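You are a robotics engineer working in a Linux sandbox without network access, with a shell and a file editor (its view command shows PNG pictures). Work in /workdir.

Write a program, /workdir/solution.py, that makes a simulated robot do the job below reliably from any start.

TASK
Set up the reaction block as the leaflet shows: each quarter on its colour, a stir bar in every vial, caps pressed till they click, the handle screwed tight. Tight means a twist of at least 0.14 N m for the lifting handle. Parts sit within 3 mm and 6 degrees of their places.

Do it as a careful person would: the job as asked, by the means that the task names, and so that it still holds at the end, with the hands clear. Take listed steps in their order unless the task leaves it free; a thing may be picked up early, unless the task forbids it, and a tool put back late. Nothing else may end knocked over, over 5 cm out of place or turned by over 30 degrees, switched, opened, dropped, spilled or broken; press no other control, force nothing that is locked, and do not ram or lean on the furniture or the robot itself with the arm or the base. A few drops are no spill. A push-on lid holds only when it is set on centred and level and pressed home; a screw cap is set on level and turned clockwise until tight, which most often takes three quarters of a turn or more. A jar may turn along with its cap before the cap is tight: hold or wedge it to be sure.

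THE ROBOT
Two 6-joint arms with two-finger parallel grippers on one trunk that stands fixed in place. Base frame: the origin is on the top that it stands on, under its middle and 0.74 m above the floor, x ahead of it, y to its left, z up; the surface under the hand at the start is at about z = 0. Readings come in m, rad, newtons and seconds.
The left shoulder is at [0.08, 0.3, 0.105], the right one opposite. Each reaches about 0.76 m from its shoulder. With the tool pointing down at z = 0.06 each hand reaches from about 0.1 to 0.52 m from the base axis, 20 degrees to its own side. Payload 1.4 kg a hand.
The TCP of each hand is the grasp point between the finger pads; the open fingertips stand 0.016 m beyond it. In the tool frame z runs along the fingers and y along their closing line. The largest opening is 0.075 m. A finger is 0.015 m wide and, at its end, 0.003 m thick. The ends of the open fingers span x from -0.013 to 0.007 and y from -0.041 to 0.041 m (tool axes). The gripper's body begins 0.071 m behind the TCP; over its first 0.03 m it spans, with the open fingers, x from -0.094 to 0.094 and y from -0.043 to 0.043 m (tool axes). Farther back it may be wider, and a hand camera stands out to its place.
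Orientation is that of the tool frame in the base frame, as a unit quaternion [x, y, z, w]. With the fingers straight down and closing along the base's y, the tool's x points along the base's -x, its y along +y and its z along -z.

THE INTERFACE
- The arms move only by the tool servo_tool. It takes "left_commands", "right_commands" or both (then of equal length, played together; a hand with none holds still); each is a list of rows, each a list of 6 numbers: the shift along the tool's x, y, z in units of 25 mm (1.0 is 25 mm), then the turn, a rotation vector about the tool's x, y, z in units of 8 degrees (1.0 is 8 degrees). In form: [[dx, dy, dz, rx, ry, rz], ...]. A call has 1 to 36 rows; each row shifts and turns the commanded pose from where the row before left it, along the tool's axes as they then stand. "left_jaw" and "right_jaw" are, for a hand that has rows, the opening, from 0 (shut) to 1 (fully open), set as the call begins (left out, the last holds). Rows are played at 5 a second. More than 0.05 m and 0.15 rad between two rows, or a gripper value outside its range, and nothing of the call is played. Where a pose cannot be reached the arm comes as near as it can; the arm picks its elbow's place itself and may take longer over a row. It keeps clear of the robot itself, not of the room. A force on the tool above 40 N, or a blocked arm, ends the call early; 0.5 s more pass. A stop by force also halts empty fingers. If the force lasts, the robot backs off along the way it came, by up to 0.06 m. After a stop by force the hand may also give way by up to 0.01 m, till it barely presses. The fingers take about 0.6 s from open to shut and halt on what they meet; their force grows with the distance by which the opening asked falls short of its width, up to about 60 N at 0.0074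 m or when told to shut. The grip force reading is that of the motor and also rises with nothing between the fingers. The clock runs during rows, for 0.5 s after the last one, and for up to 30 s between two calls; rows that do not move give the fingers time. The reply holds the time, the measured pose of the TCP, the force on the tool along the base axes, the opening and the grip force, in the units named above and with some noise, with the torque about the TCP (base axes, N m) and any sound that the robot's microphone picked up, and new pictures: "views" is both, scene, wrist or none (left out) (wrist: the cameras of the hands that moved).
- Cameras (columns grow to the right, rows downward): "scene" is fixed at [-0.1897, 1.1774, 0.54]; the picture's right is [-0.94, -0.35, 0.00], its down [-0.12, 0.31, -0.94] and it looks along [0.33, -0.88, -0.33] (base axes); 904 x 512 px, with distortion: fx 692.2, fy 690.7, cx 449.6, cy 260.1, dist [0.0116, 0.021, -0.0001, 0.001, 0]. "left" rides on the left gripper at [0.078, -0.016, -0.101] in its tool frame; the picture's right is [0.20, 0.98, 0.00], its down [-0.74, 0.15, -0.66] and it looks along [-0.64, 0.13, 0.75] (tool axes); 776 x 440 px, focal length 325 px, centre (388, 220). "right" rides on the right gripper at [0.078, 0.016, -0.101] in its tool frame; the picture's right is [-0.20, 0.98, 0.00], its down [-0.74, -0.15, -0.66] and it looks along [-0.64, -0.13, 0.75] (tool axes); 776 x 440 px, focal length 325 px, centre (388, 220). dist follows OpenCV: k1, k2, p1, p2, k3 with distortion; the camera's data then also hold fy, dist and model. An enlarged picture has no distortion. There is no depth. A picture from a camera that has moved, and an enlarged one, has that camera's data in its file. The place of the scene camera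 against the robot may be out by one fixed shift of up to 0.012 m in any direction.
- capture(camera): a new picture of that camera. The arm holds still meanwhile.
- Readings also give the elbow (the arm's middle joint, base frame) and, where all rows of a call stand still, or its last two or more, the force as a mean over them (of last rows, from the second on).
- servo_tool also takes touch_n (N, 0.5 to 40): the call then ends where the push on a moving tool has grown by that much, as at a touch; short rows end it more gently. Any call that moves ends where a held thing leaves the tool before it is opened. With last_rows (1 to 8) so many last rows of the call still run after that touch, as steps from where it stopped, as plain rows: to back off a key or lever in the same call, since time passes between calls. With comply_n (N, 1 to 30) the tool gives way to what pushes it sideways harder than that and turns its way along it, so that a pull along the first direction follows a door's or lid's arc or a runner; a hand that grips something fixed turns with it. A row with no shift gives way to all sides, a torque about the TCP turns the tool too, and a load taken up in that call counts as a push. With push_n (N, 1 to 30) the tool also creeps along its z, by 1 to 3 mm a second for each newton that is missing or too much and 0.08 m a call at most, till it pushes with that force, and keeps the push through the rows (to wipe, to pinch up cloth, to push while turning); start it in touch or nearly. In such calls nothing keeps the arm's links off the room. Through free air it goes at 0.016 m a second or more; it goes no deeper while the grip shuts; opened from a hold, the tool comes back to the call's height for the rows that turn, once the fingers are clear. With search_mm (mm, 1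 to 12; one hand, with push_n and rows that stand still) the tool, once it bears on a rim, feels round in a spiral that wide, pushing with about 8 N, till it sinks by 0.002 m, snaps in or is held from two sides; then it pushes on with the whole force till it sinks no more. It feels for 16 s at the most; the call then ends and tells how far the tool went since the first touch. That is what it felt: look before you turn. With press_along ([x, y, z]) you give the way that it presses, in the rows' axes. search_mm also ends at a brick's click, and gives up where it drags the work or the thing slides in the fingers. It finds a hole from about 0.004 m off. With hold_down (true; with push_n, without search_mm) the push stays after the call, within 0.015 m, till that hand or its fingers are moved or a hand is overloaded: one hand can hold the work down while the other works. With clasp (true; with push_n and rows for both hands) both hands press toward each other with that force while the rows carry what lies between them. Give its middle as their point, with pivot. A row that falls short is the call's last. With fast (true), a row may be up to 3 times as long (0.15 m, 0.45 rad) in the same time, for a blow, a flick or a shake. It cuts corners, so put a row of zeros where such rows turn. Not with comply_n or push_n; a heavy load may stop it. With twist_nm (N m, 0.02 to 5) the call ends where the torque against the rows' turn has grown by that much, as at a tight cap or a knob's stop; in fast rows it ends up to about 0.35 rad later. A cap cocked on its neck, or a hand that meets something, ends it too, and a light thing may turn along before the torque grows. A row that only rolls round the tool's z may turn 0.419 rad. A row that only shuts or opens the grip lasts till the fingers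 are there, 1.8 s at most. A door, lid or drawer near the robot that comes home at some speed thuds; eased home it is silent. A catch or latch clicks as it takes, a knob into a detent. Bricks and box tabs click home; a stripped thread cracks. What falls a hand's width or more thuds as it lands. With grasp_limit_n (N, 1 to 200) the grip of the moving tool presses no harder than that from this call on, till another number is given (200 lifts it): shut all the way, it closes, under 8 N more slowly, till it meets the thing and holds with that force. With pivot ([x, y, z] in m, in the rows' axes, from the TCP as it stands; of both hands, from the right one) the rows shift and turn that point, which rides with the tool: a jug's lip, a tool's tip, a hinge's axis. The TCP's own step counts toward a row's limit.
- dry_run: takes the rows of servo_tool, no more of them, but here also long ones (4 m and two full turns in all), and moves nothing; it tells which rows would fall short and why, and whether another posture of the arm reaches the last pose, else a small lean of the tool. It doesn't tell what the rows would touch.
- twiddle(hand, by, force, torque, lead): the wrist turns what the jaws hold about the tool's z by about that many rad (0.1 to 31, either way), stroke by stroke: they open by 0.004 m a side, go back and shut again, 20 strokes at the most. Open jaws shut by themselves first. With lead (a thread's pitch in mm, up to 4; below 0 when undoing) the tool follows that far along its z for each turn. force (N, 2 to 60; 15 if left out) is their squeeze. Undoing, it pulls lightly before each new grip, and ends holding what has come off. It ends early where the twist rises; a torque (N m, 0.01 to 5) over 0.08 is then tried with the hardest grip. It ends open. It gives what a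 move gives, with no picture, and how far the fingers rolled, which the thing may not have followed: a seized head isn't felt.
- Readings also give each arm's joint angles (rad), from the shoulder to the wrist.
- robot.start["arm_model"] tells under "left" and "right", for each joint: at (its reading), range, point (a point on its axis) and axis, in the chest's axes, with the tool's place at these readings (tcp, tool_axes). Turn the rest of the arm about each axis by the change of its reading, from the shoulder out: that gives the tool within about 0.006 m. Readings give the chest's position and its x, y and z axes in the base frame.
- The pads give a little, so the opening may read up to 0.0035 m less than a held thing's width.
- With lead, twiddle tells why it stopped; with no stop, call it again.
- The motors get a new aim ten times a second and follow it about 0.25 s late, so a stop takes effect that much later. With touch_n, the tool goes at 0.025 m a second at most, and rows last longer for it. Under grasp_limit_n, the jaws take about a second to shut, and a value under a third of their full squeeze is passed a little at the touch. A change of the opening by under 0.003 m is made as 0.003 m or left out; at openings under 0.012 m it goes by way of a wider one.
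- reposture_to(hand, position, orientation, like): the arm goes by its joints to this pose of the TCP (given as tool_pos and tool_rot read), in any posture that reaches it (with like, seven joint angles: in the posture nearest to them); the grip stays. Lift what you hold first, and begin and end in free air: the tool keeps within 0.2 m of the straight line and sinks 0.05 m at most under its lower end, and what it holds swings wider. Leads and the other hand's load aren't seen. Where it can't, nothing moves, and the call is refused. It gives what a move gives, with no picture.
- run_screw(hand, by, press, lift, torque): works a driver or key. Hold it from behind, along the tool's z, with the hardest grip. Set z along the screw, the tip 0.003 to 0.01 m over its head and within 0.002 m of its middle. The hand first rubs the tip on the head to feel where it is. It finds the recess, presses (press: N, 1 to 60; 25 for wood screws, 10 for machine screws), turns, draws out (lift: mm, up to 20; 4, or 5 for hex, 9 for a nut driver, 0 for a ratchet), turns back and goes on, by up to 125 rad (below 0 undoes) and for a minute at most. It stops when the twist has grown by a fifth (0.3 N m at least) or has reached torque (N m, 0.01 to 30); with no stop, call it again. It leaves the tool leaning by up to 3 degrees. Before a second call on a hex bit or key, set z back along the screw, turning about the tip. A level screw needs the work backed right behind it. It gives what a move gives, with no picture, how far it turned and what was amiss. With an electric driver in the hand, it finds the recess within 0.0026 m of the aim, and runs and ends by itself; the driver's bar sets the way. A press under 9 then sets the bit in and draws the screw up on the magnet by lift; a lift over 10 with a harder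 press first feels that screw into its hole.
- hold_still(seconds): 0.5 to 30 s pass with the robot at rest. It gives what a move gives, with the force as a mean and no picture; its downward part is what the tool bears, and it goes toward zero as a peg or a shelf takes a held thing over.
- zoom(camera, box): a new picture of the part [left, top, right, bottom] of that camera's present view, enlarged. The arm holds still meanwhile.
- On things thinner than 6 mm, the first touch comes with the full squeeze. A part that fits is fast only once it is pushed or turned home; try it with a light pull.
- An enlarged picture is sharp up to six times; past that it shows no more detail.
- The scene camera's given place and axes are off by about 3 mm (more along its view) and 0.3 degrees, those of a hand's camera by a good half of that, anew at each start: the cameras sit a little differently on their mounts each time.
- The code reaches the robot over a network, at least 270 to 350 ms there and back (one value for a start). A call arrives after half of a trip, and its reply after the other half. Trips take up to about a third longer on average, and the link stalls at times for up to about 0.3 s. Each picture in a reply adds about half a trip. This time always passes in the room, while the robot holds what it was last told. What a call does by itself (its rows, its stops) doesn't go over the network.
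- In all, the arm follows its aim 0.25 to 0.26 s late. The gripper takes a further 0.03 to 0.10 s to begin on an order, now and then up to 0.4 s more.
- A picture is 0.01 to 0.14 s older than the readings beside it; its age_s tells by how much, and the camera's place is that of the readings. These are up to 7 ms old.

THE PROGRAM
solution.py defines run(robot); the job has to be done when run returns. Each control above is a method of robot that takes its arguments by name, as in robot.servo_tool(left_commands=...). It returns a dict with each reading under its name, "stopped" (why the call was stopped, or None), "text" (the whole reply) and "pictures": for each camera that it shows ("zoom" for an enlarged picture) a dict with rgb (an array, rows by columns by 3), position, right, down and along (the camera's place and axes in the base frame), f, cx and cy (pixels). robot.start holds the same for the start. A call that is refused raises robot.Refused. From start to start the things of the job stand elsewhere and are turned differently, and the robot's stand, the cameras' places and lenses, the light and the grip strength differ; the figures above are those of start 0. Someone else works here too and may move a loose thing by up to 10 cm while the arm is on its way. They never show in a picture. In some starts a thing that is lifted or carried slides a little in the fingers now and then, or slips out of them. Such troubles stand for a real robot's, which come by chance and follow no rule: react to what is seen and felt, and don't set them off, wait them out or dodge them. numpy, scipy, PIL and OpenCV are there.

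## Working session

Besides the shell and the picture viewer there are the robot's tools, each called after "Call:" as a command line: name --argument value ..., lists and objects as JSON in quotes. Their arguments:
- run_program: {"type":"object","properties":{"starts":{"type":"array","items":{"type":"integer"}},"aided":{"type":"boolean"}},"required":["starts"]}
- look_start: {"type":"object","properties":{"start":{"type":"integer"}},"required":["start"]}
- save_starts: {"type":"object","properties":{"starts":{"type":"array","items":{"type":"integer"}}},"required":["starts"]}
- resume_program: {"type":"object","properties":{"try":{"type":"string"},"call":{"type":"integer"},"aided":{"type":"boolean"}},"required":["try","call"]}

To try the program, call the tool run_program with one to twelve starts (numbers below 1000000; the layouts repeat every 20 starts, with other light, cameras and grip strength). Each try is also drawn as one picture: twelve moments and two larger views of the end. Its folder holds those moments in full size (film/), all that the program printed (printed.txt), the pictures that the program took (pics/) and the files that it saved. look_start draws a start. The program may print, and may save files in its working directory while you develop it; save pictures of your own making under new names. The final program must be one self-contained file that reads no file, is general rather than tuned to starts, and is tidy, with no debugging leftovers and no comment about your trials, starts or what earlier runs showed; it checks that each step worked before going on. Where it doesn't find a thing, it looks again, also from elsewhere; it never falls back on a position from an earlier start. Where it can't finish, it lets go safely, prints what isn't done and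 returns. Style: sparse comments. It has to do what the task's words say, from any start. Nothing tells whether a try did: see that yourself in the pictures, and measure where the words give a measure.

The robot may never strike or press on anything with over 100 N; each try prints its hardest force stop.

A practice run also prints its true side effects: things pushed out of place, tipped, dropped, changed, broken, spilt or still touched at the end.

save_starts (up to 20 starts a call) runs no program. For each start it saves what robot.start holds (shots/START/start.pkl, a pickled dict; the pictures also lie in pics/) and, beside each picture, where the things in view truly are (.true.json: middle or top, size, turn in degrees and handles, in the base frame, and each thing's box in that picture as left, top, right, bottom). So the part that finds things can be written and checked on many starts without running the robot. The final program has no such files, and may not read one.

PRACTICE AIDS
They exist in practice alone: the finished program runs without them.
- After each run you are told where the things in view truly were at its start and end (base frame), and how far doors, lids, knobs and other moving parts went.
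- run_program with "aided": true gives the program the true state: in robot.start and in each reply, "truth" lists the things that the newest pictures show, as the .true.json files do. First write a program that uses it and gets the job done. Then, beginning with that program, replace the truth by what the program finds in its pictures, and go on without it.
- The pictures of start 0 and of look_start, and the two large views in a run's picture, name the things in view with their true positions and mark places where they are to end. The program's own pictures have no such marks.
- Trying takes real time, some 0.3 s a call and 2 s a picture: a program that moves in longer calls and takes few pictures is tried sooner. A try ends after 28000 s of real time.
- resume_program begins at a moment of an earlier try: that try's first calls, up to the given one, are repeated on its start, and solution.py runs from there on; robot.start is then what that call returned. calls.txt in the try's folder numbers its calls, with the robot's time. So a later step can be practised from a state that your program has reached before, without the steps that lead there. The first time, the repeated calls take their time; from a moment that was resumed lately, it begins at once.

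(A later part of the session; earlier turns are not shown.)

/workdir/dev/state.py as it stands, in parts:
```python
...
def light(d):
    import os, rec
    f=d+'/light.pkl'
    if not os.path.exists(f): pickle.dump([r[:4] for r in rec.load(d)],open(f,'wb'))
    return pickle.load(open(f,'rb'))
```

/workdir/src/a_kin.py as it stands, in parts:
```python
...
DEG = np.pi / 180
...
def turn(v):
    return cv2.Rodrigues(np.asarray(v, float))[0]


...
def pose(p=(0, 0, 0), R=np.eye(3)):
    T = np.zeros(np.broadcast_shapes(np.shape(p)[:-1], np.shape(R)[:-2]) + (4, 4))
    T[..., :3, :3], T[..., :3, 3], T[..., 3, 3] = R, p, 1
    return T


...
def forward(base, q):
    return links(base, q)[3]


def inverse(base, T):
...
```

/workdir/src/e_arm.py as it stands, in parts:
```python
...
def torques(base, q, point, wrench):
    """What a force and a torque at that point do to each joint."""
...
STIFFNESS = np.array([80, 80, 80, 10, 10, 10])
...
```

```bash
cd /workdir; cat src/c_view.py src/d_fit.py src/dbg.py dev/x_run.py
```

```text
FINGER = np.array([[0.016, -0.005, 0.0035], [-0.010, -0.027, 0.0086], [-0.032, -0.046, 0.016],
                   [-0.046, -0.060, 0.023], [-0.057, -0.094, 0.027], [-0.072, -0.094, 0.027]])
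FINGER_EDGE = 0.007


def finger_slices(gap):
    """Corners of both fingers, level by level, in the tool frame: (2, levels, 4, 3)."""
    return np.array([[[[x, side * (gap / 2 + t), z] for x in (FINGER_EDGE, back) for t in (0, thick)]
                      for z, back, thick in FINGER] for side in (-1, 1)])


class View:
    def __init__(self, picture, arm):
        self.arm, self.joints, self.gap = arm, arm.joints(), arm.gap
        self.f, self.centre = picture["f"], np.array([picture["cx"], picture["cy"]]) - 0.5
        self.size = np.array(picture["rgb"].shape[1::-1])
        balanced = picture["rgb"][..., :3].astype(np.float32) * arm.balance
        self.smooth = np.clip(cv2.GaussianBlur(balanced, (0, 0), 0.7) + 0.5, 0, 255).astype(np.uint8)
        self.update()
        self.free = self.unmasked()

    def update(self):
        self.place(self.arm.true_pose(self.joints) @ self.arm.lens)

    def place(self, cam):
        self.cam, self.eye, self.back, self.tool = cam, cam[:3, 3], inv(cam), cam @ inv(self.arm.lens)

    def nudge(self, x):
        self.place(nudged(self.cam, x))

    def pixel(self, P):
        Q = put(self.back, P)
        return self.centre + self.f * Q[..., :2] / np.maximum(Q[..., 2:], 0.005)

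    def ray(self, uv):
        d = (np.asarray(uv, float) - self.centre) / self.f
        return unit(np.concatenate([d, np.ones(d.shape[:-1] + (1,))], -1) @ self.cam[:3, :3].T)

    def at_height(self, uv, z):
        d = self.ray(uv)
        return self.eye + d * (z - self.eye[2]) / np.minimum(d[..., 2:], -0.02)

    def inside(self, uv, border=2):
        return ((uv > border) & (uv < self.size - 1 - border)).all(-1)

    def cover(self, bodies):
        """The pixels that these convex bodies take up."""
        mask = np.zeros(self.smooth.shape[:2], np.uint8)
        for P in bodies:
            P = P[put(self.back, P)[:, 2] > 0.005]
            if len(P):
                cv2.fillConvexPoly(mask, cv2.convexHull(np.round(np.clip(self.pixel(P), -9000, 9000)).astype(np.int32)), 1)
        k = 2 * int(self.f * 0.006) + 1
        return cv2.dilate(mask, np.ones((k, k), np.uint8)) > 0

    def unmasked(self):
        body = grid((-0.09, 0.009), (-0.045, 0.045), (-0.07, -0.088))
        fingers = [f[k:k + 2].reshape(-1, 3) for f in finger_slices(self.gap) for k in range(len(f) - 1)]
        return ~self.cover(put(self.tool, P) for P in fingers + [body])

    def pick(self, image, uv):
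        i = np.clip(uv + 0.5, 0, self.size - 1).astype(int)
        return image[i[..., 1], i[..., 0]]

    def open_at(self, uv):
        return self.inside(uv) & self.pick(self.free, uv)

    def sample(self, uv, image=None):
        image = self.smooth if image is None else image
        flat = np.clip(uv.reshape(-1, 2), 0, self.size - 1.001)
        i = flat.astype(int)
        a, b = (flat - i).T.reshape((2, -1) + (1,) * (image.ndim - 2))
        x, y = i.T
        out = (image[y, x] * (1 - a) + image[y, x + 1] * a) * (1 - b) + (image[y + 1, x] * (1 - a) + image[y + 1, x + 1] * a) * b
        return out.reshape(uv.shape[:-1] + image.shape[2:])




HUES = {"red": 0, "orange": 24, "yellow": 46, "green": 134, "blue": 222, "teal": 165}


def hsv(rgb):
    flat = np.asarray(rgb, np.float32).reshape(-1, 1, 3) / 255
    return cv2.cvtColor(flat, cv2.COLOR_RGB2HSV).reshape(np.shape(rgb))


def ramp(x, zero, one):
    return np.clip((x - zero) / (one - zero), 0, 1)


def likeness(rgb, paint):
    h, s, v = np.moveaxis(hsv(rgb), -1, 0)
    if paint in HUES:
        wide = 2.0 if paint in ("green", "blue") else 1.0
        return ramp(abs((h - HUES[paint] + 180) % 360 - 180), 16 * wide, 8 * wide) * ramp(s, 0.3, 0.45) * ramp(v, 0.03, 0.08)
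    if paint == "white":
        return ramp(s, 0.3, 0.18) * ramp(v, 0.2, 0.35)
    if paint == "black":
        return ramp(v, 0.4, 0.25)
    return ramp(s, 0.5, 0.3)


def contrast(inner, outer, paint):
    """How much the step between two colours looks like the border of a face with that paint."""
    step = (inner - outer) / (40 + (inner + outer).mean(-1, keepdims=True) / 2)
    lighter = step.mean(-1)
    size = abs(lighter) + 1.5 * norm(step - lighter[..., None])
    if paint == "label":
        return np.maximum(lighter, 0) / (abs(lighter) + 0.08) * likeness(inner, "white")
    if paint == "band":
        return size / (size + 0.12) * likeness(inner, "white") * (0.6 + 0.4 * (lighter > 0))
    return size / (size + 0.15) * (0.7 if paint == "glass" else likeness(inner, paint))


def hidden(P, eye, blockers):
    way = unit(eye - P)
    out = np.zeros(len(P), bool)
    steps = np.r_[np.arange(0.0015, 0.07, 0.002), np.arange(0.07, 0.16, 0.004)]
    for shape, T in blockers:
        middle = put(T, shape.middle) - P
        near = np.flatnonzero(~out & (norm(np.cross(middle, way)) < shape.bound))
        if len(near):
            Q = put(inv(T), (P[near, None] + way[near, None] * steps[:, None]).reshape(-1, 3))
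            out[near] = shape.hides(Q).reshape(len(near), -1).any(1)
    return out


class Trace:
    """The edges of one part that one view can show."""

    def __init__(self, view, part, others=()):
        self.view, self.part = view, part
        T = part.pose_in(view)
        edges = part.shape.edges(put(inv(T), view.eye))
        P, along, inward = (np.concatenate([e[k] for e in edges]) for k in range(3))
        paint = np.concatenate([[e[3]] * len(e[0]) for e in edges])
        keep = view.open_at(view.pixel(put(T, P)))
        keep[keep] = ~hidden(put(T, P[keep]), view.eye, [(p.shape, p.pose_in(view)) for p in {part, *others}])
        self.P, self.along, self.inward, self.paint = P[keep], along[keep], inward[keep], paint[keep]

    def project(self):
        view, T = self.view, self.part.pose_in(self.view)
        self.world = put(T, self.P)
        self.uv = view.pixel(self.world)
        self.scale = view.f / np.maximum(put(view.back, self.world)[:, 2], 0.02)

    def orient(self):
        self.project()
        view, T = self.view, self.part.pose_in(self.view)
        self.tangent = unit(view.pixel(put(T, self.P + 1e-4 * self.along)) - self.uv)
        normal = self.tangent[:, ::-1] * [1, -1]
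        side = ((view.pixel(put(T, self.P + 1e-4 * self.inward)) - self.uv) * normal).sum(1)
        self.normal = normal * np.where(side < 0, -1, 1)[:, None]

    def border(self, inner, outer):
        """How much each pair of colours looks like the two sides of its edge."""
        strength = np.zeros(inner.shape[:-1])
        for paint in set(self.paint):
            i = self.paint == paint
            strength[i] = contrast(inner[i], outer[i], paint)
        return strength

    def votes(self, shifts):
        """How much of the outline fits after each of these shifts in the picture."""
        sides = [self.uv[:, None] + shifts + (self.normal * self.scale[:, None] * d)[:, None] for d in (0.001, -0.001)]
        strength = self.border(*(np.float32(self.view.pick(self.view.smooth, uv)) for uv in sides))
        return (strength * self.view.open_at(sides[0]) * self.view.open_at(sides[1])).sum(0)

    def search(self, reach):
        self.orient()
        view, width = self.view, np.maximum(reach * self.scale, 1.5)
        k = np.arange(-10, 11)
        step = np.maximum(width / 5, 0.7)
        spots = self.uv[:, None] + self.normal[:, None] * (step[:, None] * k)[..., None]
        colours = sum(view.sample(spots + self.tangent[:, None] * t) for t in (-2, 0, 2)) / 3
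        strength = self.border(colours[:, 2:], colours[:, :-2]) * view.open_at(spots[:, 2:]) * view.open_at(spots[:, :-2])
        slope = norm(colours[:, 2:] - colours[:, :-2]) + 1e-3
        peak = (slope[:, 1:-1] >= slope[:, 2:]) & (slope[:, 1:-1] >= slope[:, :-2])
        strength = strength[:, 1:-1] * peak
        best = (strength * np.exp(-0.5 * (step[:, None] * k[2:-2] / width[:, None]) ** 2)).argmax(1)
        rows = np.arange(len(best))
        a, b, c = (slope[rows, best + j] for j in range(3))
        offset = step * (k[2:-2][best] + np.clip((a - c) / np.minimum(2 * (a + c - 2 * b), -1e-6), -0.5, 0.5))
        self.found, self.strength = self.uv + self.normal * offset[:, None], strength[rows, best]

    def misfit(self):
        """Distances (m) from the edges found, and the directions in which they were measured."""
        self.project()
        view = self.view
        lean = -((self.uv - view.centre) * self.normal).sum(1) / view.f
        return ((self.found - self.uv) * self.normal).sum(1) / self.scale, np.c_[self.normal, lean] @ view.cam[:3, :3].T

    def agreement(self):
        error = self.misfit()[0]
        return ramp(self.strength, 0.08, 0.3) * (abs(error) < 0.0004 + 0.7 / self.scale)


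def best_shift(views, parts, others, span):
    """The shift of the parts, up to span each way, with which their outlines as a whole fit the pictures best."""
    shifts, score = grid(*[np.linspace(-span, span, 21)] * 3), 0
    for view in views:
        traces = [t for t in (Trace(view, part, [*parts, *others]) for part in parts) if len(t.P)]
        for t in traces:
            t.orient()
            middle, step = t.world.mean(0), span / 12 * t.scale.mean()
            moves = np.round((view.pixel(middle + shifts) - view.pixel(middle)) / step) @ [1, 1j]
            cells, index = np.unique(moves, return_inverse=True)
            score = score + t.votes(np.c_[cells.real, cells.imag] * step)[index] / sum(len(t.P) for t in traces)
    return shifts[(score - 0.06 * (norm(shifts) / span) ** 2).argmax()]


def agreement(traces):
    """How many points of these traces lie on an edge, as a share, and how many there are."""
    votes = np.concatenate([t.agreement() for t in traces] + [[]])
    return votes.sum() / (len(votes) + 3), len(votes)


def lever(direction, P, origin):
    return np.c_[direction, np.cross(P - origin, direction)]


def adjust(views, parts, others=(), reach=0.004, loose=(0.0007, 0.15 * DEG)):
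    """Moves parts and cameras, each as far as its doubt allows, till model edges lie on picture edges."""
    things = [*parts, *views]
    slot = {t: slice(6 * k, 6 * k + 6) for k, t in enumerate(things)}
    prior = np.zeros((6 * len(things),) * 2)
    for t in things:
        prior[slot[t], slot[t]] = np.linalg.inv(t.doubt) if t in parts else np.diag(np.repeat(loose, 3) ** -2.0)
    x = np.concatenate([p.strayed() for p in parts] + [np.zeros(6 * len(views))])
    traces = []
    for k, width in enumerate(np.geomspace(reach, 0.0003, 7)):
        if k in (0, 2, 4):
            traces = [t for t in (Trace(v, p, [*parts, *others]) for v in views for p in parts) if len(t.P)]
        for t in traces:
            t.search(width)
        for shrink in (1.0, 0.6, 0.4):
            H, g = prior.copy(), -prior @ x
            for t in traces:
                error, direction = t.misfit()
                noise = np.hypot(0.0002, 0.6 / t.scale)
                weight = t.strength / (noise ** 2 + (width / 4) ** 2) / (1 + (error / (shrink * width + noise)) ** 2) ** 2
                J = np.zeros((len(error), len(x)))
                J[:, slot[t.part]] = lever(direction, t.world, t.part.pose_in(t.view)[:3, 3])
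                if t.part.holder is not t.view.arm:
                    J[:, slot[t.view]] = -lever(direction, t.world, t.view.eye)
                H += J.T @ (J * weight[:, None])
                g += J.T @ (weight * error)
            d = np.linalg.solve(H, g)
            x += d
            for t in things:
                t.nudge(d[slot[t]])
    spread = np.linalg.inv(H)
    for p in parts:
        p.match, p.points = agreement(t for t in traces if t.part is p)
    for v in views:
        v.spread, v.traces = spread[slot[v], slot[v]], [t for t in traces if t.view is v]
import pickle, os, time, traceback
class Recorder:
    def __init__(s, robot):
        globals()['REC']=s; s.clock=0; s.r=robot; s.start=robot.start; s.Refused=robot.Refused; s.n=0; s.f=open('rec.pkl','wb'); s.keep('start',{},robot.start)
    def keep(s,name,k,r):
        pics={}
        if r.get('truth') and r.get('pictures'): s.true=r['truth']
        for c,p in (r.get('pictures') or {}).items():
            pics[c]={a:b for a,b in p.items() if a!='rgb'}
            pics[c]['png']=cv2.imencode('.webp',p['rgb'][...,::-1],[cv2.IMWRITE_WEBP_QUALITY,101])[1] if False else cv2.imencode('.png',p['rgb'][...,::-1],[cv2.IMWRITE_PNG_COMPRESSION,1])[1]
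        pickle.dump((s.n,name,k,{a:b for a,b in r.items() if a!='pictures'},pics),s.f); s.f.flush()
    true=[]
    def nearest(s,part):
        key={'Ring':'ring','Quarter':part.shape.paint+' q','Handle':'handle','Vial':'glass','Cap':'cap','Probe':'probe','Bar':'bar','Stirrer':'stirrer'}[type(part.shape).__name__]
        T=[t for t in s.true if key in t['name']]
        return min(T,key=lambda t:norm(np.array(t['centre'])-part.middle)) if T else None
    def truth(s,part):
        t=s.nearest(part)
        return t and (t['centre'],t['tilt'])
    def __getattr__(s,name):
        def f(**k):
            s.n+=1
            try: r=getattr(s.r,name)(**k)
            except s.Refused as e:
                s.keep(name,k,{'refused':str(e)}); raise
            s.clock=r.get('clock',s.clock); s.keep(name,k,r); return r
        return f
def log(*a):
    with np.printoptions(precision=3,suppress=True,linewidth=200), open('log.txt','a') as f: print('[%d %.0f cpu%.0f]'%(REC.n,REC.clock,time.process_time()),*[round(float(x),4) if isinstance(x,(float,np.floating)) else x for x in a],file=f)
def tr(part,ref=None):
    def err(p):
        t=REC.nearest(p)
        c=put(p.T,np.array([-.022,0,.059])) if isinstance(p.shape,Stirrer) else put(p.T,about(2,np.pi/4).T@np.array([.0314,.0314,.017])-EX*PITCH_CIRCLE) if isinstance(p.shape,Quarter) else p.middle
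        return (np.array(t['centre'])-c,t['tilt']) if t else (np.zeros(3)*np.nan,-1)
    e,t=err(part)
    return 'TR %s tilt %d/%.0f'%(np.round((e-(err(ref)[0] if ref else 0))*1e3,1),t,np.degrees(tilt_of(part.T)))
def dump(tag,x):
    os.makedirs('dump',exist_ok=True);pickle.dump(x,open('dump/%04d_%s.pkl'%(REC.n,tag),'wb'))
def shot(v,tag):
    im=v.smooth.copy()
    for t in getattr(v,'traces',[]):
        for uv,o in zip(t.uv,t.agreement()): cv2.circle(im,tuple(np.round(np.clip(uv,-999,9999)*16).astype(int)),20,(0,255,0) if o>.5 else (255,0,255),-1,cv2.LINE_AA,4)
    os.makedirs('shot',exist_ok=True);cv2.imwrite('shot/%04d_%s.jpg'%(REC.n,tag.replace(' ','')),im[...,::-1],[cv2.IMWRITE_JPEG_QUALITY,90])
class _P(pickle.Pickler):
    def persistent_id(s,o):
        if isinstance(o,Recorder): return 'robot'
        if isinstance(o,type) and globals().get(o.__name__) is o and o.__module__==Part.__module__: return o.__name__
class _U(pickle.Unpickler):
    def persistent_load(s,k): return globals().get('REC') if k=='robot' else globals()[k]
def checkpoint(job):
    v,job.views=job.views,[]
    os.makedirs('state',exist_ok=True)
    with open('state/%04d.pkl'%REC.n,'wb') as f: _P(f).dump(job)
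    job.views=v
def dev_work(c,order):
    c.prepare()
    for name in order:
        seats=c.steps[name];done=[]
        while True:
            todo=[s for s in seats if s.part is None and s not in done and s.below.part is not None][:9]
            if not todo or len(done)>=order[name]: break
            checkpoint(c)
            s=todo[-1] if order[name]==1 and name=='quarters' else hardest(c,todo);done.append(s)
            try: c.fill(s)
            except Trouble as t:
                log('GIVEUP',name,t)
                for a in c.arms:
                    if a.held: c.release(a)
    for a in c.arms: c.park(a)
def run(robot):
    robot=Recorder(robot);R=open('/workdir/dev/resume.txt').read().split()
    try:
        if R:
            c=_U(open(R[0],'rb')).load();robot.n=int(R[0][-8:-4]);c.prepare=lambda:None;globals()['checkpoint']=lambda job:None
        else: c=Job(robot)
        dev_work(c,{'insulating ring':1,'quarters':4,'lifting handle':1,'vials':4,'stir bars':4,'caps':4,'temperature probe':1});log('DONE')
    except Exception: log(traceback.format_exc());print('FAILED')
```

```bash
cd /workdir; cat src/g_find.py; tail -n +1 dev/fn.sh dev/rv.py dev/state.py dev/kind.py dev/calls.py ed.py; ls runs
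```

```text
def outlines(view, paint):
    mask = np.uint8((likeness(view.smooth, paint) > 0.5) & view.free)
    return [c[:, 0].astype(float) for c in cv2.findContours(mask, cv2.RETR_EXTERNAL, cv2.CHAIN_APPROX_NONE)[0] if len(c) >= 16]


def find_dots(view):
    """The holder's pose from three or four of its colour dots, with their places in its frame and in the picture."""
    options = []
    for paint, angle in QUADRANT.items():
        options.append([None])
        for outline in outlines(view, paint):
            P = np.float32(view.at_height(outline, FLOOR)[:, :2])
            centre, r = cv2.minEnclosingCircle(P)
            if 0.009 < r < 0.02 and cv2.contourArea(P) > 0.45 * np.pi * r * r:
                options[-1].append((0.036 * np.exp(1j * (angle + np.pi / 4)), complex(*centre)))
    best = (0.009, None)
    for dots in itertools.product(*options):
        if sum(d is not None for d in dots) >= 3:
            own, seen = np.array([d for d in dots if d]).T
            spin, centre = np.polyfit(own, seen, 1)
            error = abs(own * spin + centre - seen).max() + 0.003 * (4 - len(own))
            if error < best[0] and 0.72 < abs(spin) < 1.35:
                own, seen = (np.c_[z.real, z.imag, [FLOOR] * len(z)] for z in (own, seen))
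                best = error, (pose([centre.real, centre.imag, 0], about(2, np.angle(spin))), own, view.pixel(seen))
    return best[1]


def measure_camera(view, stirrer):
    """Places the view's camera against the holder, however far it was off. Tells whether that worked."""
    found = find_dots(view)
    if found is None:
        return False
    P, start = put(stirrer.T, found[1]), view.cam

    def misfit(x):
        view.place(nudged(start, x))
        return np.r_[(view.pixel(P) - found[2]).ravel() / (0.004 * view.f), x / np.repeat([0.02, 0.07], 3)]

    view.place(nudged(start, least_squares(misfit, np.zeros(6), x_scale=0.01).x))
    for reach in (0.004, 0.0015):
        adjust([view], [stirrer], reach=reach, loose=(0.02, 0.1))
    return stirrer.match > 0.55 and stirrer.points > 80


def tones(rgb):
    """Lightness, warmth and greenness, on scales on which a change of light is a mere shift."""
    logs = np.log(np.asarray(rgb, np.float32) + 6)
    return logs @ np.array([[0.3, 1, -0.5], [0.5, 0, 1], [0.2, -1, -0.5]], np.float32)


def paint_map(view, paint):
    if paint in HUES:
        return likeness(view.smooth, paint)
    light, warmth, green = np.moveaxis(tones(view.smooth), -1, 0)
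    tint = abs(warmth) + abs(green)
    usual = np.median(light[view.free])
    if paint == "black":
        return ramp(light - usual, -0.45, -0.85) * ramp(tint, 0.45, 0.3)
    pale = light - 1.2 * tint
    k = int(view.f * (0.06 if paint == "label" else 0.17)) | 1
    return ramp(cv2.morphologyEx(pale, cv2.MORPH_TOPHAT, np.ones((k, k), np.uint8)), 0.1, 0.4) * ramp(tint, 0.3, 0.18)


def hulls(part):
    if isinstance(part.shape, Stirrer):
        bodies = [grid((-0.125, 0.081), (-0.08, 0.08), (0, 0.045)), barrel(0.07, [EZ * 0.05, EZ * RIM])]
    elif isinstance(part.shape, Ring):
        P = np.stack([spots(r, z, 16) for r in (Ring.inner, Ring.outer + 0.001) for z in (0, Ring.height)], 1)
        bodies = np.concatenate([P, np.roll(P, 1, 0)], 1)
    else:
        bodies = [skin(part.shape)]
    return [put(part.T, P) for P in bodies]


def floor_map(view, parts):
    """The pixels that neither the hand nor one of these parts takes up."""
    return view.free & ~view.cover(P for part in parts for P in hulls(part))


def sight(view, known, paint):
    """Where a paint may be looked for, where it is seen, and what speaks against a part's border."""
    floor, like = floor_map(view, known), paint_map(view, paint)
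    if paint == "orange":
        floor |= (like > 0.5) & floor_map(view, [p for p in known if p.shape.paint == paint])
    return view, floor, like, like + 3 * ramp(hsv(view.smooth)[..., 1], 0.45, 0.6) if paint == "label" else like


def shown(view, P):
    uv = view.pixel(P)
    return np.flatnonzero((norm(P - view.eye) < 0.5) & view.inside(uv, -0.06 * view.f))


def paint_scores(shape, poses, sights, quick=False):
    inner, outer = shape.stencil()
    inner, sums = inner[::max(1, len(inner) // 4)] if quick else inner, np.zeros((4, len(poses)))
    for view, floor, like, against in sights:
        i = shown(view, put(poses, shape.middle[None])[:, 0])
        weight = (0.25 / norm(poses[i, :3, 3] - view.eye)) ** 2
        uv = view.pixel(put(poses[i], inner))
        ok = view.inside(uv) & view.pick(floor, uv)
        sums[:2, i] += weight * [(view.pick(like, uv) * ok).mean(1), ok.mean(1)]
        if not quick:
            uv, low = (view.pixel(put(poses[i], outer - EZ * z)) for z in (0, shape.drop))
            ok = view.inside(uv) & view.inside(low) & view.pick(floor, uv) & view.pick(floor, low)
            sums[2:, i] += weight * [(np.minimum(view.pick(against, uv), view.pick(against, low)) * ok).mean(1), ok.mean(1)]
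    return (sums[0] / (sums[1] + 0.15) - (0 if quick else (sums[2] + 0.1) / (sums[3] + 0.2)))


def glass_map(view, floor):
    """Glass is a little greener than any blend of table, board and paper. Strong colours tell nothing."""
    light, warmth, green = np.moveaxis(tones(cv2.GaussianBlur(np.float32(view.smooth), (0, 0), view.f / 270)), -1, 0)
    green = green - 0.14 * warmth + 0.014 * light
    plain = floor & (abs(warmth) < 0.5) & (light > 3.7)
    green -= np.median(green[plain]) if plain.any() else 0
    plain &= (green > -0.035) & (green < 0.075)
    coarse = np.uint8(np.where(plain, green, 0)[::4, ::4] * 1000 + 100.5)
    usual = cv2.resize(cv2.medianBlur(coarse, int(view.f / 12) | 1), light.shape[::-1]) / np.float32(1000) - 0.1
    known = cv2.erode(np.uint8(plain), np.ones((5, 5)))
    return np.stack([ramp(green - usual, 0.003, 0.018) * known, known, light], -1)


VIAL_BODY = np.vstack([heading(np.array([-0.6, 0, 0.6])) * 0.012 + EZ * z for z in (0.008, 0.016, 0.024, 0.032, 0.056)])
VIAL_BESIDE = np.vstack([grid([0], (-0.018, 0.018), (0.006, 0.018, 0.03, 0.044, 0.056)), grid([-0.015], (-0.006, 0.006), [0.068]),
                         grid([0.015], (-0.006, 0.006), [-0.006])])
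VIAL_BAND = np.vstack([heading(np.array([-0.6, 0, 0.6])) * 0.0138 + EZ * z for z in (0.043, 0.032, 0.054)])


def vial_scores(shape, poses, sights, quick=False):
    sums = np.zeros((6, len(poses)))
    for view, glass in sights:
        i = shown(view, put(poses, shape.middle[None])[:, 0])
        way, axis = unit(view.eye - poses[i, :3, 3]), poses[i, :3, 2]
        side = unit(np.cross(axis, way))
        facing = pose(poses[i, :3, 3], np.stack([np.cross(side, axis), side, axis], -1))
        steep = (way * axis).sum(1)
        flipped = facing @ pose(R=about(2, np.pi * (steep < 0)))
        weight = (0.25 / norm(poses[i, :3, 3] - view.eye)) ** 2 * ramp(abs(steep), 1, 0.8)

        def read(frames, P):
            uv = view.pixel(put(frames, P))
            return view.pick(glass, uv) * view.inside(uv)[..., None]

        sums[:2, i] += weight * read(facing, VIAL_BODY[[4, 10]] if quick else VIAL_BODY)[..., :2].mean(1).T
        if not quick:
            sums[2:4, i] += weight * read(flipped, VIAL_BESIDE)[..., :2].mean(1).T
            band = read(facing, VIAL_BAND).reshape(-1, 3, 3, 3)
            step = band[:, :1, :, 2] - band[:, 1:, :, 2]
            weight = weight * band[..., 1].mean((1, 2)) ** 2 
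            sums[4:, i] += weight * [np.clip(step.min(1) * 5, -0.5, 1).mean(1), np.ones(len(i))]
    return sums[0] / (sums[1] + 0.4) - sums[2] / (sums[3] + 0.1) + 0.4 * sums[4] / (sums[5] + 0.3)


def find_leaflet(views, stirrer):
    """The longest straight border between the table and something paler behind the stirrer."""
    P = grid(np.arange(0.08, 0.4, 0.003) + stirrer.T[0, 3], np.arange(-0.62, 0.62, 0.006), [0])
    sums = np.zeros((2, len(P)), np.float32)
    for view in views:
        floor = floor_map(view, [stirrer])
        near, far = view.pixel(P - EX * 0.007), view.pixel(P + [0.004, 0, 0.006])
        ok = view.open_at(near) & view.open_at(far) & view.pick(floor, near) & (norm(P - view.eye) < 0.5)
        step = tones(view.pick(view.smooth, far[ok])) - tones(view.pick(view.smooth, near[ok]))
        sums[:, ok] += [ramp(step[:, 1], -0.04, -0.12) * ramp(step[:, 0], -0.15, 0), np.ones(len(step))]
    rows = len(np.unique(P[:, 0]))
    border, best = (sums[0] / (sums[1] + 0.3)).reshape(rows, -1), (0.25, None)
    for slope in np.arange(-0.2, 0.21, 0.015):
        kernel = np.zeros((41, 71), np.float32)
        kernel[np.round(20 - 2 * slope * np.arange(-35, 36)).astype(int), np.arange(71)] = 1 / 71
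        score = cv2.filter2D(border, -1, kernel, borderType=cv2.BORDER_CONSTANT).ravel()
        if score.max() > best[0]:
            best = score.max(), Part(Leaflet(), pose(P[score.argmax()], about(2, slope)))
    return best[1]


def level_map(views, known):
    """For each cell of the floor grid: how far round it table or board is bare, and its height."""
    sums = np.zeros((3, len(FLOOR_GRID)))
    for view in views:
        i = shown(view, FLOOR_GRID)
        uv = view.pixel(FLOOR_GRID[i] + 0.003 * EZ)
        light, warmth, green = np.moveaxis(tones(view.smooth), -1, 0)
        usual = cv2.medianBlur(np.uint8(light * 40), int(view.f / 12) | 1) / 40
        rough = (abs(light - usual) > 0.22) | (abs(warmth) > 0.55) | (abs(green) > 0.12) | (light < 3.4)
        weight = (view.inside(uv) & view.pick(floor_map(view, known), uv)) * (0.25 / norm(FLOOR_GRID[i] - view.eye)) ** 4
        sums[:, i] += weight * [view.pick(warmth, uv), view.pick(rough, uv), np.ones(len(i))]
    sheet = lambda a: a.reshape(len(np.unique(FLOOR_GRID[:, 0])), -1)
    away = lambda cells: cv2.distanceTransform(np.pad(np.uint8(~sheet(cells)), 1), cv2.DIST_L2, 5)[1:-1, 1:-1].ravel() * 0.004
    seen, (warmth, rough) = sums[2] > 0.02, sums[:2] / (sums[2] + 1e-9)
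    barred = (seen & (rough > 0.4)) | (away(seen) > 0.035)
    warm = warmth > np.percentile(warmth[seen & ~barred], [12, 80]).mean()
    warm = away(seen & warm) < away(seen & ~warm)
    table, board = away(barred | ~warm), away(barred | warm)
    return np.maximum(table, board), 0.006 * (board > table)


def peaks(poses, scores, shape, least, most):
    ends = put(poses, shape.middle + np.outer((-1, 1), EX) * (0.02 if isinstance(shape, Quarter) else 0))
    out = []
    while len(out) < most and len(scores) and scores.max() > least:
        k = scores.argmax()
        out.append((scores[k], poses[k]))
        scores = np.where(norm(ends - ends[k]).max(1) < np.clip(shape.bound, 0.016, 0.022 if shape.opaque else 0.03), -9, scores)
    return out


def guesses(shape, views, known, places):
    """Likely poses of such a part, with its middle over one of the places."""
    turned = lambda poses, turns: (poses[:, None] @ turns).reshape(-1, 4, 4)
    if isinstance(shape, Vial):
        sights = [(v, glass_map(v, floor_map(v, known))) for v in views]
        low = places[vial_scores(shape, pose(places - 0.006 * EZ - 0.01 * EX), sights, True) > 0.2]
        sets = pose(places), turned(pose(low), spins(12) @ pose([-0.02, 0, 0.012], about(1, np.pi / 2)))
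        sets = [poses[vial_scores(shape, poses, sights, True) > 0.15] for poses in sets]
        return [peak for poses in sets for peak in peaks(poses, vial_scores(shape, poses, sights), shape, 0.22, 7)]
    sights = [sight(v, known, shape.paint) for v in views]
    poses = pose(places + EZ * (0.012 if isinstance(shape, Bar) else 0))
    poses = poses[paint_scores(shape, poses, sights, True) > 0.2]
    if not shape.symmetric:
        poses = turned(poses, spins(20, 180) if isinstance(shape, Bar) else spins(6))
    return peaks(poses, paint_scores(shape, poses, sights), shape, 0.2, 2 * shape.count + (3 if isinstance(shape, Quarter) else 1))


def refine(part, views, known, reach=0.004):
    """Fits the part to the nearest views that show it, and leaves these as they were."""
    middle = put(part.T, part.shape.middle)
    views = sorted((v for v in views if v.open_at(v.pixel(middle))), key=lambda v: norm(v.eye - middle) / v.f)[:4]
    cameras = [v.cam for v in views]
    adjust(views, [part], [p for p in known if norm(p.T[:3, 3] - middle) < 0.25], reach, (0.001, 0.2 * DEG))
    for view, cam in zip(views, cameras):
        view.place(cam)


def overlap(a, b):
    return a.shape.distance(put(inv(a.T) @ b.T, skin(b.shape))).min() < -0.003 or norm(a.middle - b.middle) < 0.012


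def detect(shape, views, known, places):
    """Parts of that shape that the views show, the surest first."""
    found, kept = [], []
    for score, T in guesses(shape, views, known, places):
        part = Part(shape, T)
        refine(part, views, known)
        part.score = score + part.match
        found.append(part)
    for part in sorted(found, key=lambda p: -p.score):
        if part.match > 0.42 and part.score > shape.least and not any(overlap(other, part) for other in kept + known):
            kept.append(part)
    return kept


==> dev/fn.sh <==
show () 
{ 
    awk -v a=$2 -v b=$3 '{n=substr($1,2)+0; if(n>=a && n<=b) print}' runs/013_start$1/log.txt | cut -c1-${4:-190}
}

==> dev/rv.py <==
from state import *
import rec,glob,functools
solution.log=solution.shot=solution.dump=lambda *a:None
@functools.lru_cache(3)
def R(d): return rec.load(d)
def at(d,n,later=False):
    """job state from the checkpoint before (or after) call n, with the view of call n"""
    fs=sorted(glob.glob(d+'/state/*.pkl'));ks=[int(f[-8:-4]) for f in fs]
    k=min(k for k in ks if k>=n) if later else max(k for k in ks if k<n)
    c=state(fs[ks.index(k)])
    for r in R(d)[max(0,n-25):n+1]:
        if 'left_tool_pos' in r[3]:
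            for a in c.arms: a.read(r[3])
    r=R(d)[n];arm=c.arms[r[2]['camera']=='right'];p=dict(next(iter(r[4].values())));p['rgb']=rec.rgb(p)
    return c,arm,View(p,arm),r[3].get('truth')
def draw(v,items,scale=1,im=None):
    im=cv2.resize(v.smooth,None,fx=scale,fy=scale,interpolation=cv2.INTER_CUBIC) if im is None else im
    for P,col in items:
        for uv in (v.pixel(P)+.5)*scale-.5: cv2.circle(im,tuple(np.round(np.clip(uv,-999,9999)*16).astype(int)),16,col,-1,cv2.LINE_AA,4)
    return im

==> dev/state.py <==
import sys; sys.path.insert(0,'/workdir'); sys.path.insert(0,'/workdir/dev')
import pickle, solution
from solution import *
def state(f): return solution._U(open(f,'rb')).load()
def light(d):
    import os, rec
    f=d+'/light.pkl'
    if not os.path.exists(f): pickle.dump([r[:4] for r in rec.load(d)],open(f,'wb'))
    return pickle.load(open(f,'rb'))

==> dev/kind.py <==
import sys,re
run,kind,pat=sys.argv[1:4]
for s in sys.argv[4:]:
    cur=None
    for l in open('runs/%s_start%s/log.txt'%(run,s)):
        w=l.split()
        if len(w)<4: continue
        if w[3]=='PLAN': cur=w[4]
        if cur==kind and re.match(pat,' '.join(w[3:])): print(s,w[0][1:],re.sub(r'-?\d+\.\d+',lambda m:'%.2f'%float(m.group()) if abs(float(m.group()))<1 else '%.1f'%float(m.group()),re.sub(r'np.float64','',' '.join(w[3:]))))

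==> dev/calls.py <==
import sys;sys.path.insert(0,'/workdir')
import rec,numpy as np
R=rec.load(sys.argv[1]);a,b=map(int,sys.argv[2:4])
for r in R[a:b+1]:
    k,y=r[2],r[3];h='left' if 'left_commands' in k else 'right' if 'right_commands' in k else k.get('camera')
    if r[1]!='servo_tool': print(r[0],r[1],k);continue
    if 'refused' in y: print(r[0],y,np.round(k[h+'_commands'],1)[:20].tolist());continue
    t=y['text'];note=t[:t.find('clock')] if 'clock' in t else t[:200]
    print(r[0],h,len(k[h+'_commands']),{a:b for a,b in k.items() if 'commands' not in a},y[h+'_tool_pos'],y[h+'_joint angles'],y[h+'_force'],note.replace('\n',' ')[:230])

==> ed.py <==
def sub(f,a,b,n=1):
    f='/workdir/'+f;s=open(f).read();assert a in s,(f,a);open(f,'w').write(s.replace(a,b) if n==0 else s.replace(a,b,n))
def cut(f,a,b,new):
    f='/workdir/'+f;s=open(f).read();i=s.index(a);j=s.index(b,i+1) if b else len(s);open(f,'w').write(s[:i]+new+s[j:])
002_start1
003_start10
004_start10
005_start10
005_start3
006_start11
006_start17
006_start19
006_start6
007_start10
007_start3
008_start0
008_start14
009_start1
009_start2
009_start3
009_start4
009_start5
009_start6
009_start7
009_start8
009_start9
010_start10
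010_start11
010_start12
010_start13
010_start15
010_start16
010_start17
010_start18
010_start19
010_start3
011_start0
011_start2
011_start7
012_start0
012_start2
012_start3
012_start5
012_start7
012_start9
013_start0
013_start1
013_start2
013_start3
013_start4
013_start5
013_start6
013_start7
013_start8
013_start9
```

View /workdir/start0/pics/000_scene.png

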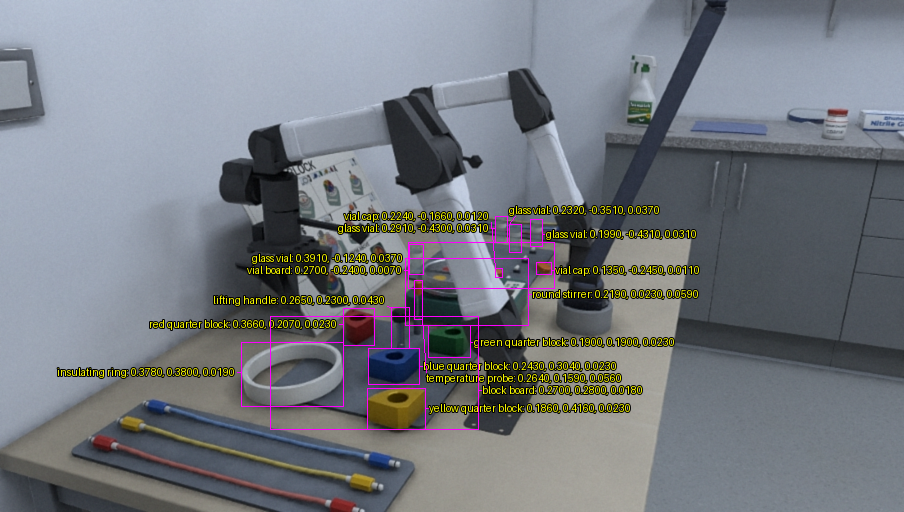

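```bash
cd /workdir; for s in 0 1 2 3 4 5 6 7 8 9; do echo "== $s"; grep -E "TROUBLE|GIVEUP|LOST|DONE|Error" runs/013_start$s/log.txt | cut -c1-90 | sed -E 's/ cpu[0-9]+//' | awk '{k=$3$4$5$6$7; if(k==p){n++} else {if(n)printf " (x%d)",n+1; printf "\n%s",$0; n=0}; p=k}' | head -16 | tr '\n' ';'; echo; done
```

```text
== 0
;[563 1183] TROUBLE the grip failed (x2);[645 1307] TROUBLE the arm fell short (x7);[651 1323] GIVEUP caps the arm fell short;[652 1329] TROUBLE the arm fell short;[680 1374] DONE
== 1
;[65 172] TROUBLE a part slipped out of the fingers;[65 172] LOST Ring [430.25  441.09   46.524];[210 404] TROUBLE a part did not come to rest in its seat;[210 404] GIVEUP quarters a part is out of reach;[471 1002] TROUBLE the place is out of reach with this grip (x8);[471 1002] GIVEUP stir bars the place is out of reach with this grip;[537 1133] TROUBLE a part was not where it had been;[660 1336] DONE
== 2
;[65 181] TROUBLE a part slipped out of the fingers;[65 181] LOST Ring [441.081 514.073  52.531];[104 234] TROUBLE a part was not where it had been;[295 671] TROUBLE a part did not come to rest in its seat;[327 734] GIVEUP lifting handle a part was not found;[357 789] TROUBLE a part did not go in 0.0279 (x8);[503 1023] TROUBLE the holder was not where it had been;[504 1030] TROUBLE the arm fell short (x7);[510 1046] GIVEUP vials the arm fell short;[513 1058] TROUBLE the arm fell short;[520 1072] TROUBLE a part was not where it had been;[524 1081] TROUBLE a part had shifted;[529 1091] TROUBLE a part was not where it had been;[542 1117] TROUBLE the arm fell short (x4);[545 1126] GIVEUP vials the arm fell short;
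== 3
;[173 321] TROUBLE a part did not come to rest in its seat;[173 321] GIVEUP quarters a part is out of reach;[523 1071] TROUBLE a part did not go in 0.0071 (x2);[543 1102] GIVEUP caps a part is out of reach;[606 1202] DONE
== 4
;[94 218] TROUBLE a part slipped out of the fingers;[94 218] LOST Quarter [399.257 335.157  57.323];[135 283] TROUBLE a part slipped out of the fingers;[135 283] LOST Quarter [284.352  72.385 155.804];[172 354] GIVEUP quarters a part was not found;[351 780] TROUBLE a part did not go in 0.0174 (x4);[408 882] TROUBLE the grip failed (x2);[430 923] TROUBLE the robot refused: row 15 steps farther than a row can; nothing mo;[660 1323] TROUBLE a part did not go in 0.0084;[676 1349] TROUBLE the arm fell short;[676 1349] GIVEUP caps a part is out of reach;[774 1510] DONE
== 5
;[254 449] TROUBLE a part did not go in 0.0112 (x2);[345 733] TROUBLE the arm fell short (x7);[493 1024] GIVEUP lifting handle the arm fell short;[505 1050] TROUBLE the grip failed;[547 1122] TROUBLE a part was not where it had been;[574 1165] TROUBLE a part did not go in 0.0171 (x11);[718 1377] TROUBLE the arm fell short (x2);[751 1427] TROUBLE a part did not go in 0.0301 (x8);[837 1544] GIVEUP vials a part did not go in;[848 1566] TROUBLE the grip failed;[853 1578] TROUBLE a part was not where it had been;[867 1608] TROUBLE the arm fell short;[915 1706] TROUBLE a part was not where it had been;[927 1741] TROUBLE the grip failed (x5);[1016 1945] TROUBLE a part had shifted;
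== 6
;[222 406] TROUBLE a part did not go in 0.0184;[223 408] TROUBLE the arm fell short (x2);[651 1249] TROUBLE a part did not go in 0.0078;[674 1282] TROUBLE the arm fell short;[674 1282] GIVEUP caps a part is out of reach;[753 1400] DONE
== 7
;[420 905] TROUBLE the grip failed;[566 1173] TROUBLE a part was not where it had been;[639 1287] TROUBLE the grip failed;[674 1348] TROUBLE the arm fell short;[674 1348] GIVEUP caps a part is out of reach;[680 1364] TROUBLE a part had shifted;[715 1417] DONE
== 8
;[86 206] TROUBLE a part was not where it had been;[543 1140] TROUBLE the arm fell short;[543 1140] GIVEUP caps a part is out of reach;[583 1213] TROUBLE the arm fell short;[583 1213] GIVEUP caps a part is out of reach;[684 1382] DONE
== 9
;[121 244] TROUBLE the grip failed;[193 354] TROUBLE a part slipped out of the fingers;[193 354] LOST Quarter [311.889 307.522 112.67 ];[316 684] TROUBLE the grip failed;[456 940] TROUBLE a part did not come to rest in its seat;[456 940] GIVEUP vials a part is out of reach;[509 1038] TROUBLE the grip failed (x5);[658 1305] TROUBLE the robot refused: row 1 steps farther than a row can; nothing m (x3);[660 1305] GIVEUP caps the robot refused: row 1 steps farther than a row can; nothi;[661 1316] TROUBLE the arm fell short (x2);[707 1387] TROUBLE a part did not go in 0.0077;[727 1420] TROUBLE the arm fell short (x2);[773 1499] TROUBLE a part did not go in 0.0072 (x2);[819 1559] TROUBLE the grip failed;[831 1588] TROUBLE the arm fell short;
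```

```bash
cd /workdir; cat > dev/sync1.py <<'EOF'
from state import *
import sys
np.set_printoptions(precision=1,suppress=True,linewidth=200)
for s in sys.argv[1:]:
    R=light('runs/013_start'+s)
    for name,side in (('left',1),('right',-1)):
        base=np.array([.06,.3*side,0])
        def Q(y):
            a=y[name+'_joint angles'];return np.array([-side*a[0],a[1],a[3],a[4],side*(a[5]-np.pi/2),-side*a[6]])
        C=forward(base,Q(R[0][3]));X=[];Y=[]
        for n,nm,k,y in R[1:]:
            if name+'_commands' not in k: continue
            if 'refused' in y: continue
            if y['stopped'] or any('out of reach' in str(a) for a in y): break
            for r in k[name+'_commands']:
                C=C@pose(np.array(r[:3])*.025,turn(np.array(r[3:])*8*DEG))
            q=Q(y);w=np.r_[y[name+'_force'],y[name+'_wrist_torque']]
            X.append(inverse(base,C)-q);Y.append(torques(base,q,forward(base,q)[:3,3],-w))
        X,Y=np.array(X),np.array(Y)
        K=[np.polyfit(Y[:,j],X[:,j],1) for j in range(6)]
        print(s,name,len(X),n,'K',np.array([1/k[0] for k in K]),'off',np.array([k[1] for k in K])*1e3,'res',(X-Y/STIFFNESS).std(0)*1e3,'raw',X.std(0)*1e3)
EOF
cd dev; sed -i "s#light('runs#light('/workdir/runs#" sync1.py; python3 sync1.py 0 3 6 7 8
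```

```text
0 left 192 272 K [ 168.9  209.7  161.6 -256.6  529.3   27.2] off [ 3.1  3.2 -6.1  0.7 -2.9  3.3] res [ 4.9 11.7 10.8 81.7 18.1 10.4] raw [ 4.8 11.2 10.7  8.9  7.7  8.1]
0 right 225 634 K [224.4  97.5 110.6 288.2  28.4  76.4] off [ 0.2 -3.   0.5  7.4  4.1 -0.1] res [ 6.  11.3 10.8 70.8 16.8 12.2] raw [ 5.4 15.9 15.6 16.5 12.6  6.5]
3 left 188 270 K [ 120.3  158.2  162.3 -297.8  198.3   26.6] off [ 2.4  4.7 -1.8 -3.3 -0.   2.7] res [ 5.2 12.1  9.8 71.7 17.8 10.3] raw [ 5.6 12.1  9.7  8.2  7.4  8.4]
3 right 89 440 K [ 553.   703.7  140.  -772.4  254.4  133.4] off [-0.5 -0.7  0.7  1.6  2.3  0.7] res [ 7.7 13.   9.9 81.1 18.4 14.9] raw [ 4.6 10.9 11.5  9.7  6.2  5.1]
6 left 231 319 K [ 115.4   95.   127.2 -378.6   23.2   29.9] off [ 1.3 -0.8  6.1 -7.5  1.3  2.6] res [ 4.7 12.4 11.6 81.9 16.4 10. ] raw [ 5.6 18.9 15.1 13.8 14.7  7.2]
6 right 162 674 K [ 587.3  352.4  159.4 -428.8   36.8  114.5] off [ 4.9  0.4 -1.6 -0.3 -0.5  3.3] res [ 7.8 15.3 12.1 95.1 16.  15.6] raw [ 5.  13.2 12.1  8.6 10.   5.3]
7 left 172 246 K [ 121.   147.8  130.6 -177.4  101.1   26.2] off [-0.3  3.1 -8.1 -0.3  3.2 -2. ] res [ 4.8 12.6 10.7 79.2 15.7 10.8] raw [ 5.3 12.7 12.5 10.6  7.9  8.6]
7 right 154 674 K [195.2  94.4 132.1 159.3  33.   46.6] off [ 0.9  7.1 -4.7  2.7 -3.3  6.5] res [ 8.  15.2 13.9 87.  16.9 12.9] raw [ 7.7 20.8 16.4 28.2 12.6  9.5]
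8 left 169 248 K [ 144.4  203.8  150.2 -382.2  127.8   34.5] off [ 0.2  4.1  2.5 -8.6  3.3 -1.9] res [ 3.8 10.5  9.8 73.  14.9 10.2] raw [ 4.   9.8 10.4  7.   7.7  6.3]
8 right 98 491 K [  560.1 59384.3   460.    798.2   108.5    77.7] off [ 3.3  0.6 -5.1  2.3 -1.7 -0. ] res [ 7.6 17.9 28.2 98.9 21.5 15. ] raw [ 4.8 15.6 24.9 18.1  7.3  6.3]
```

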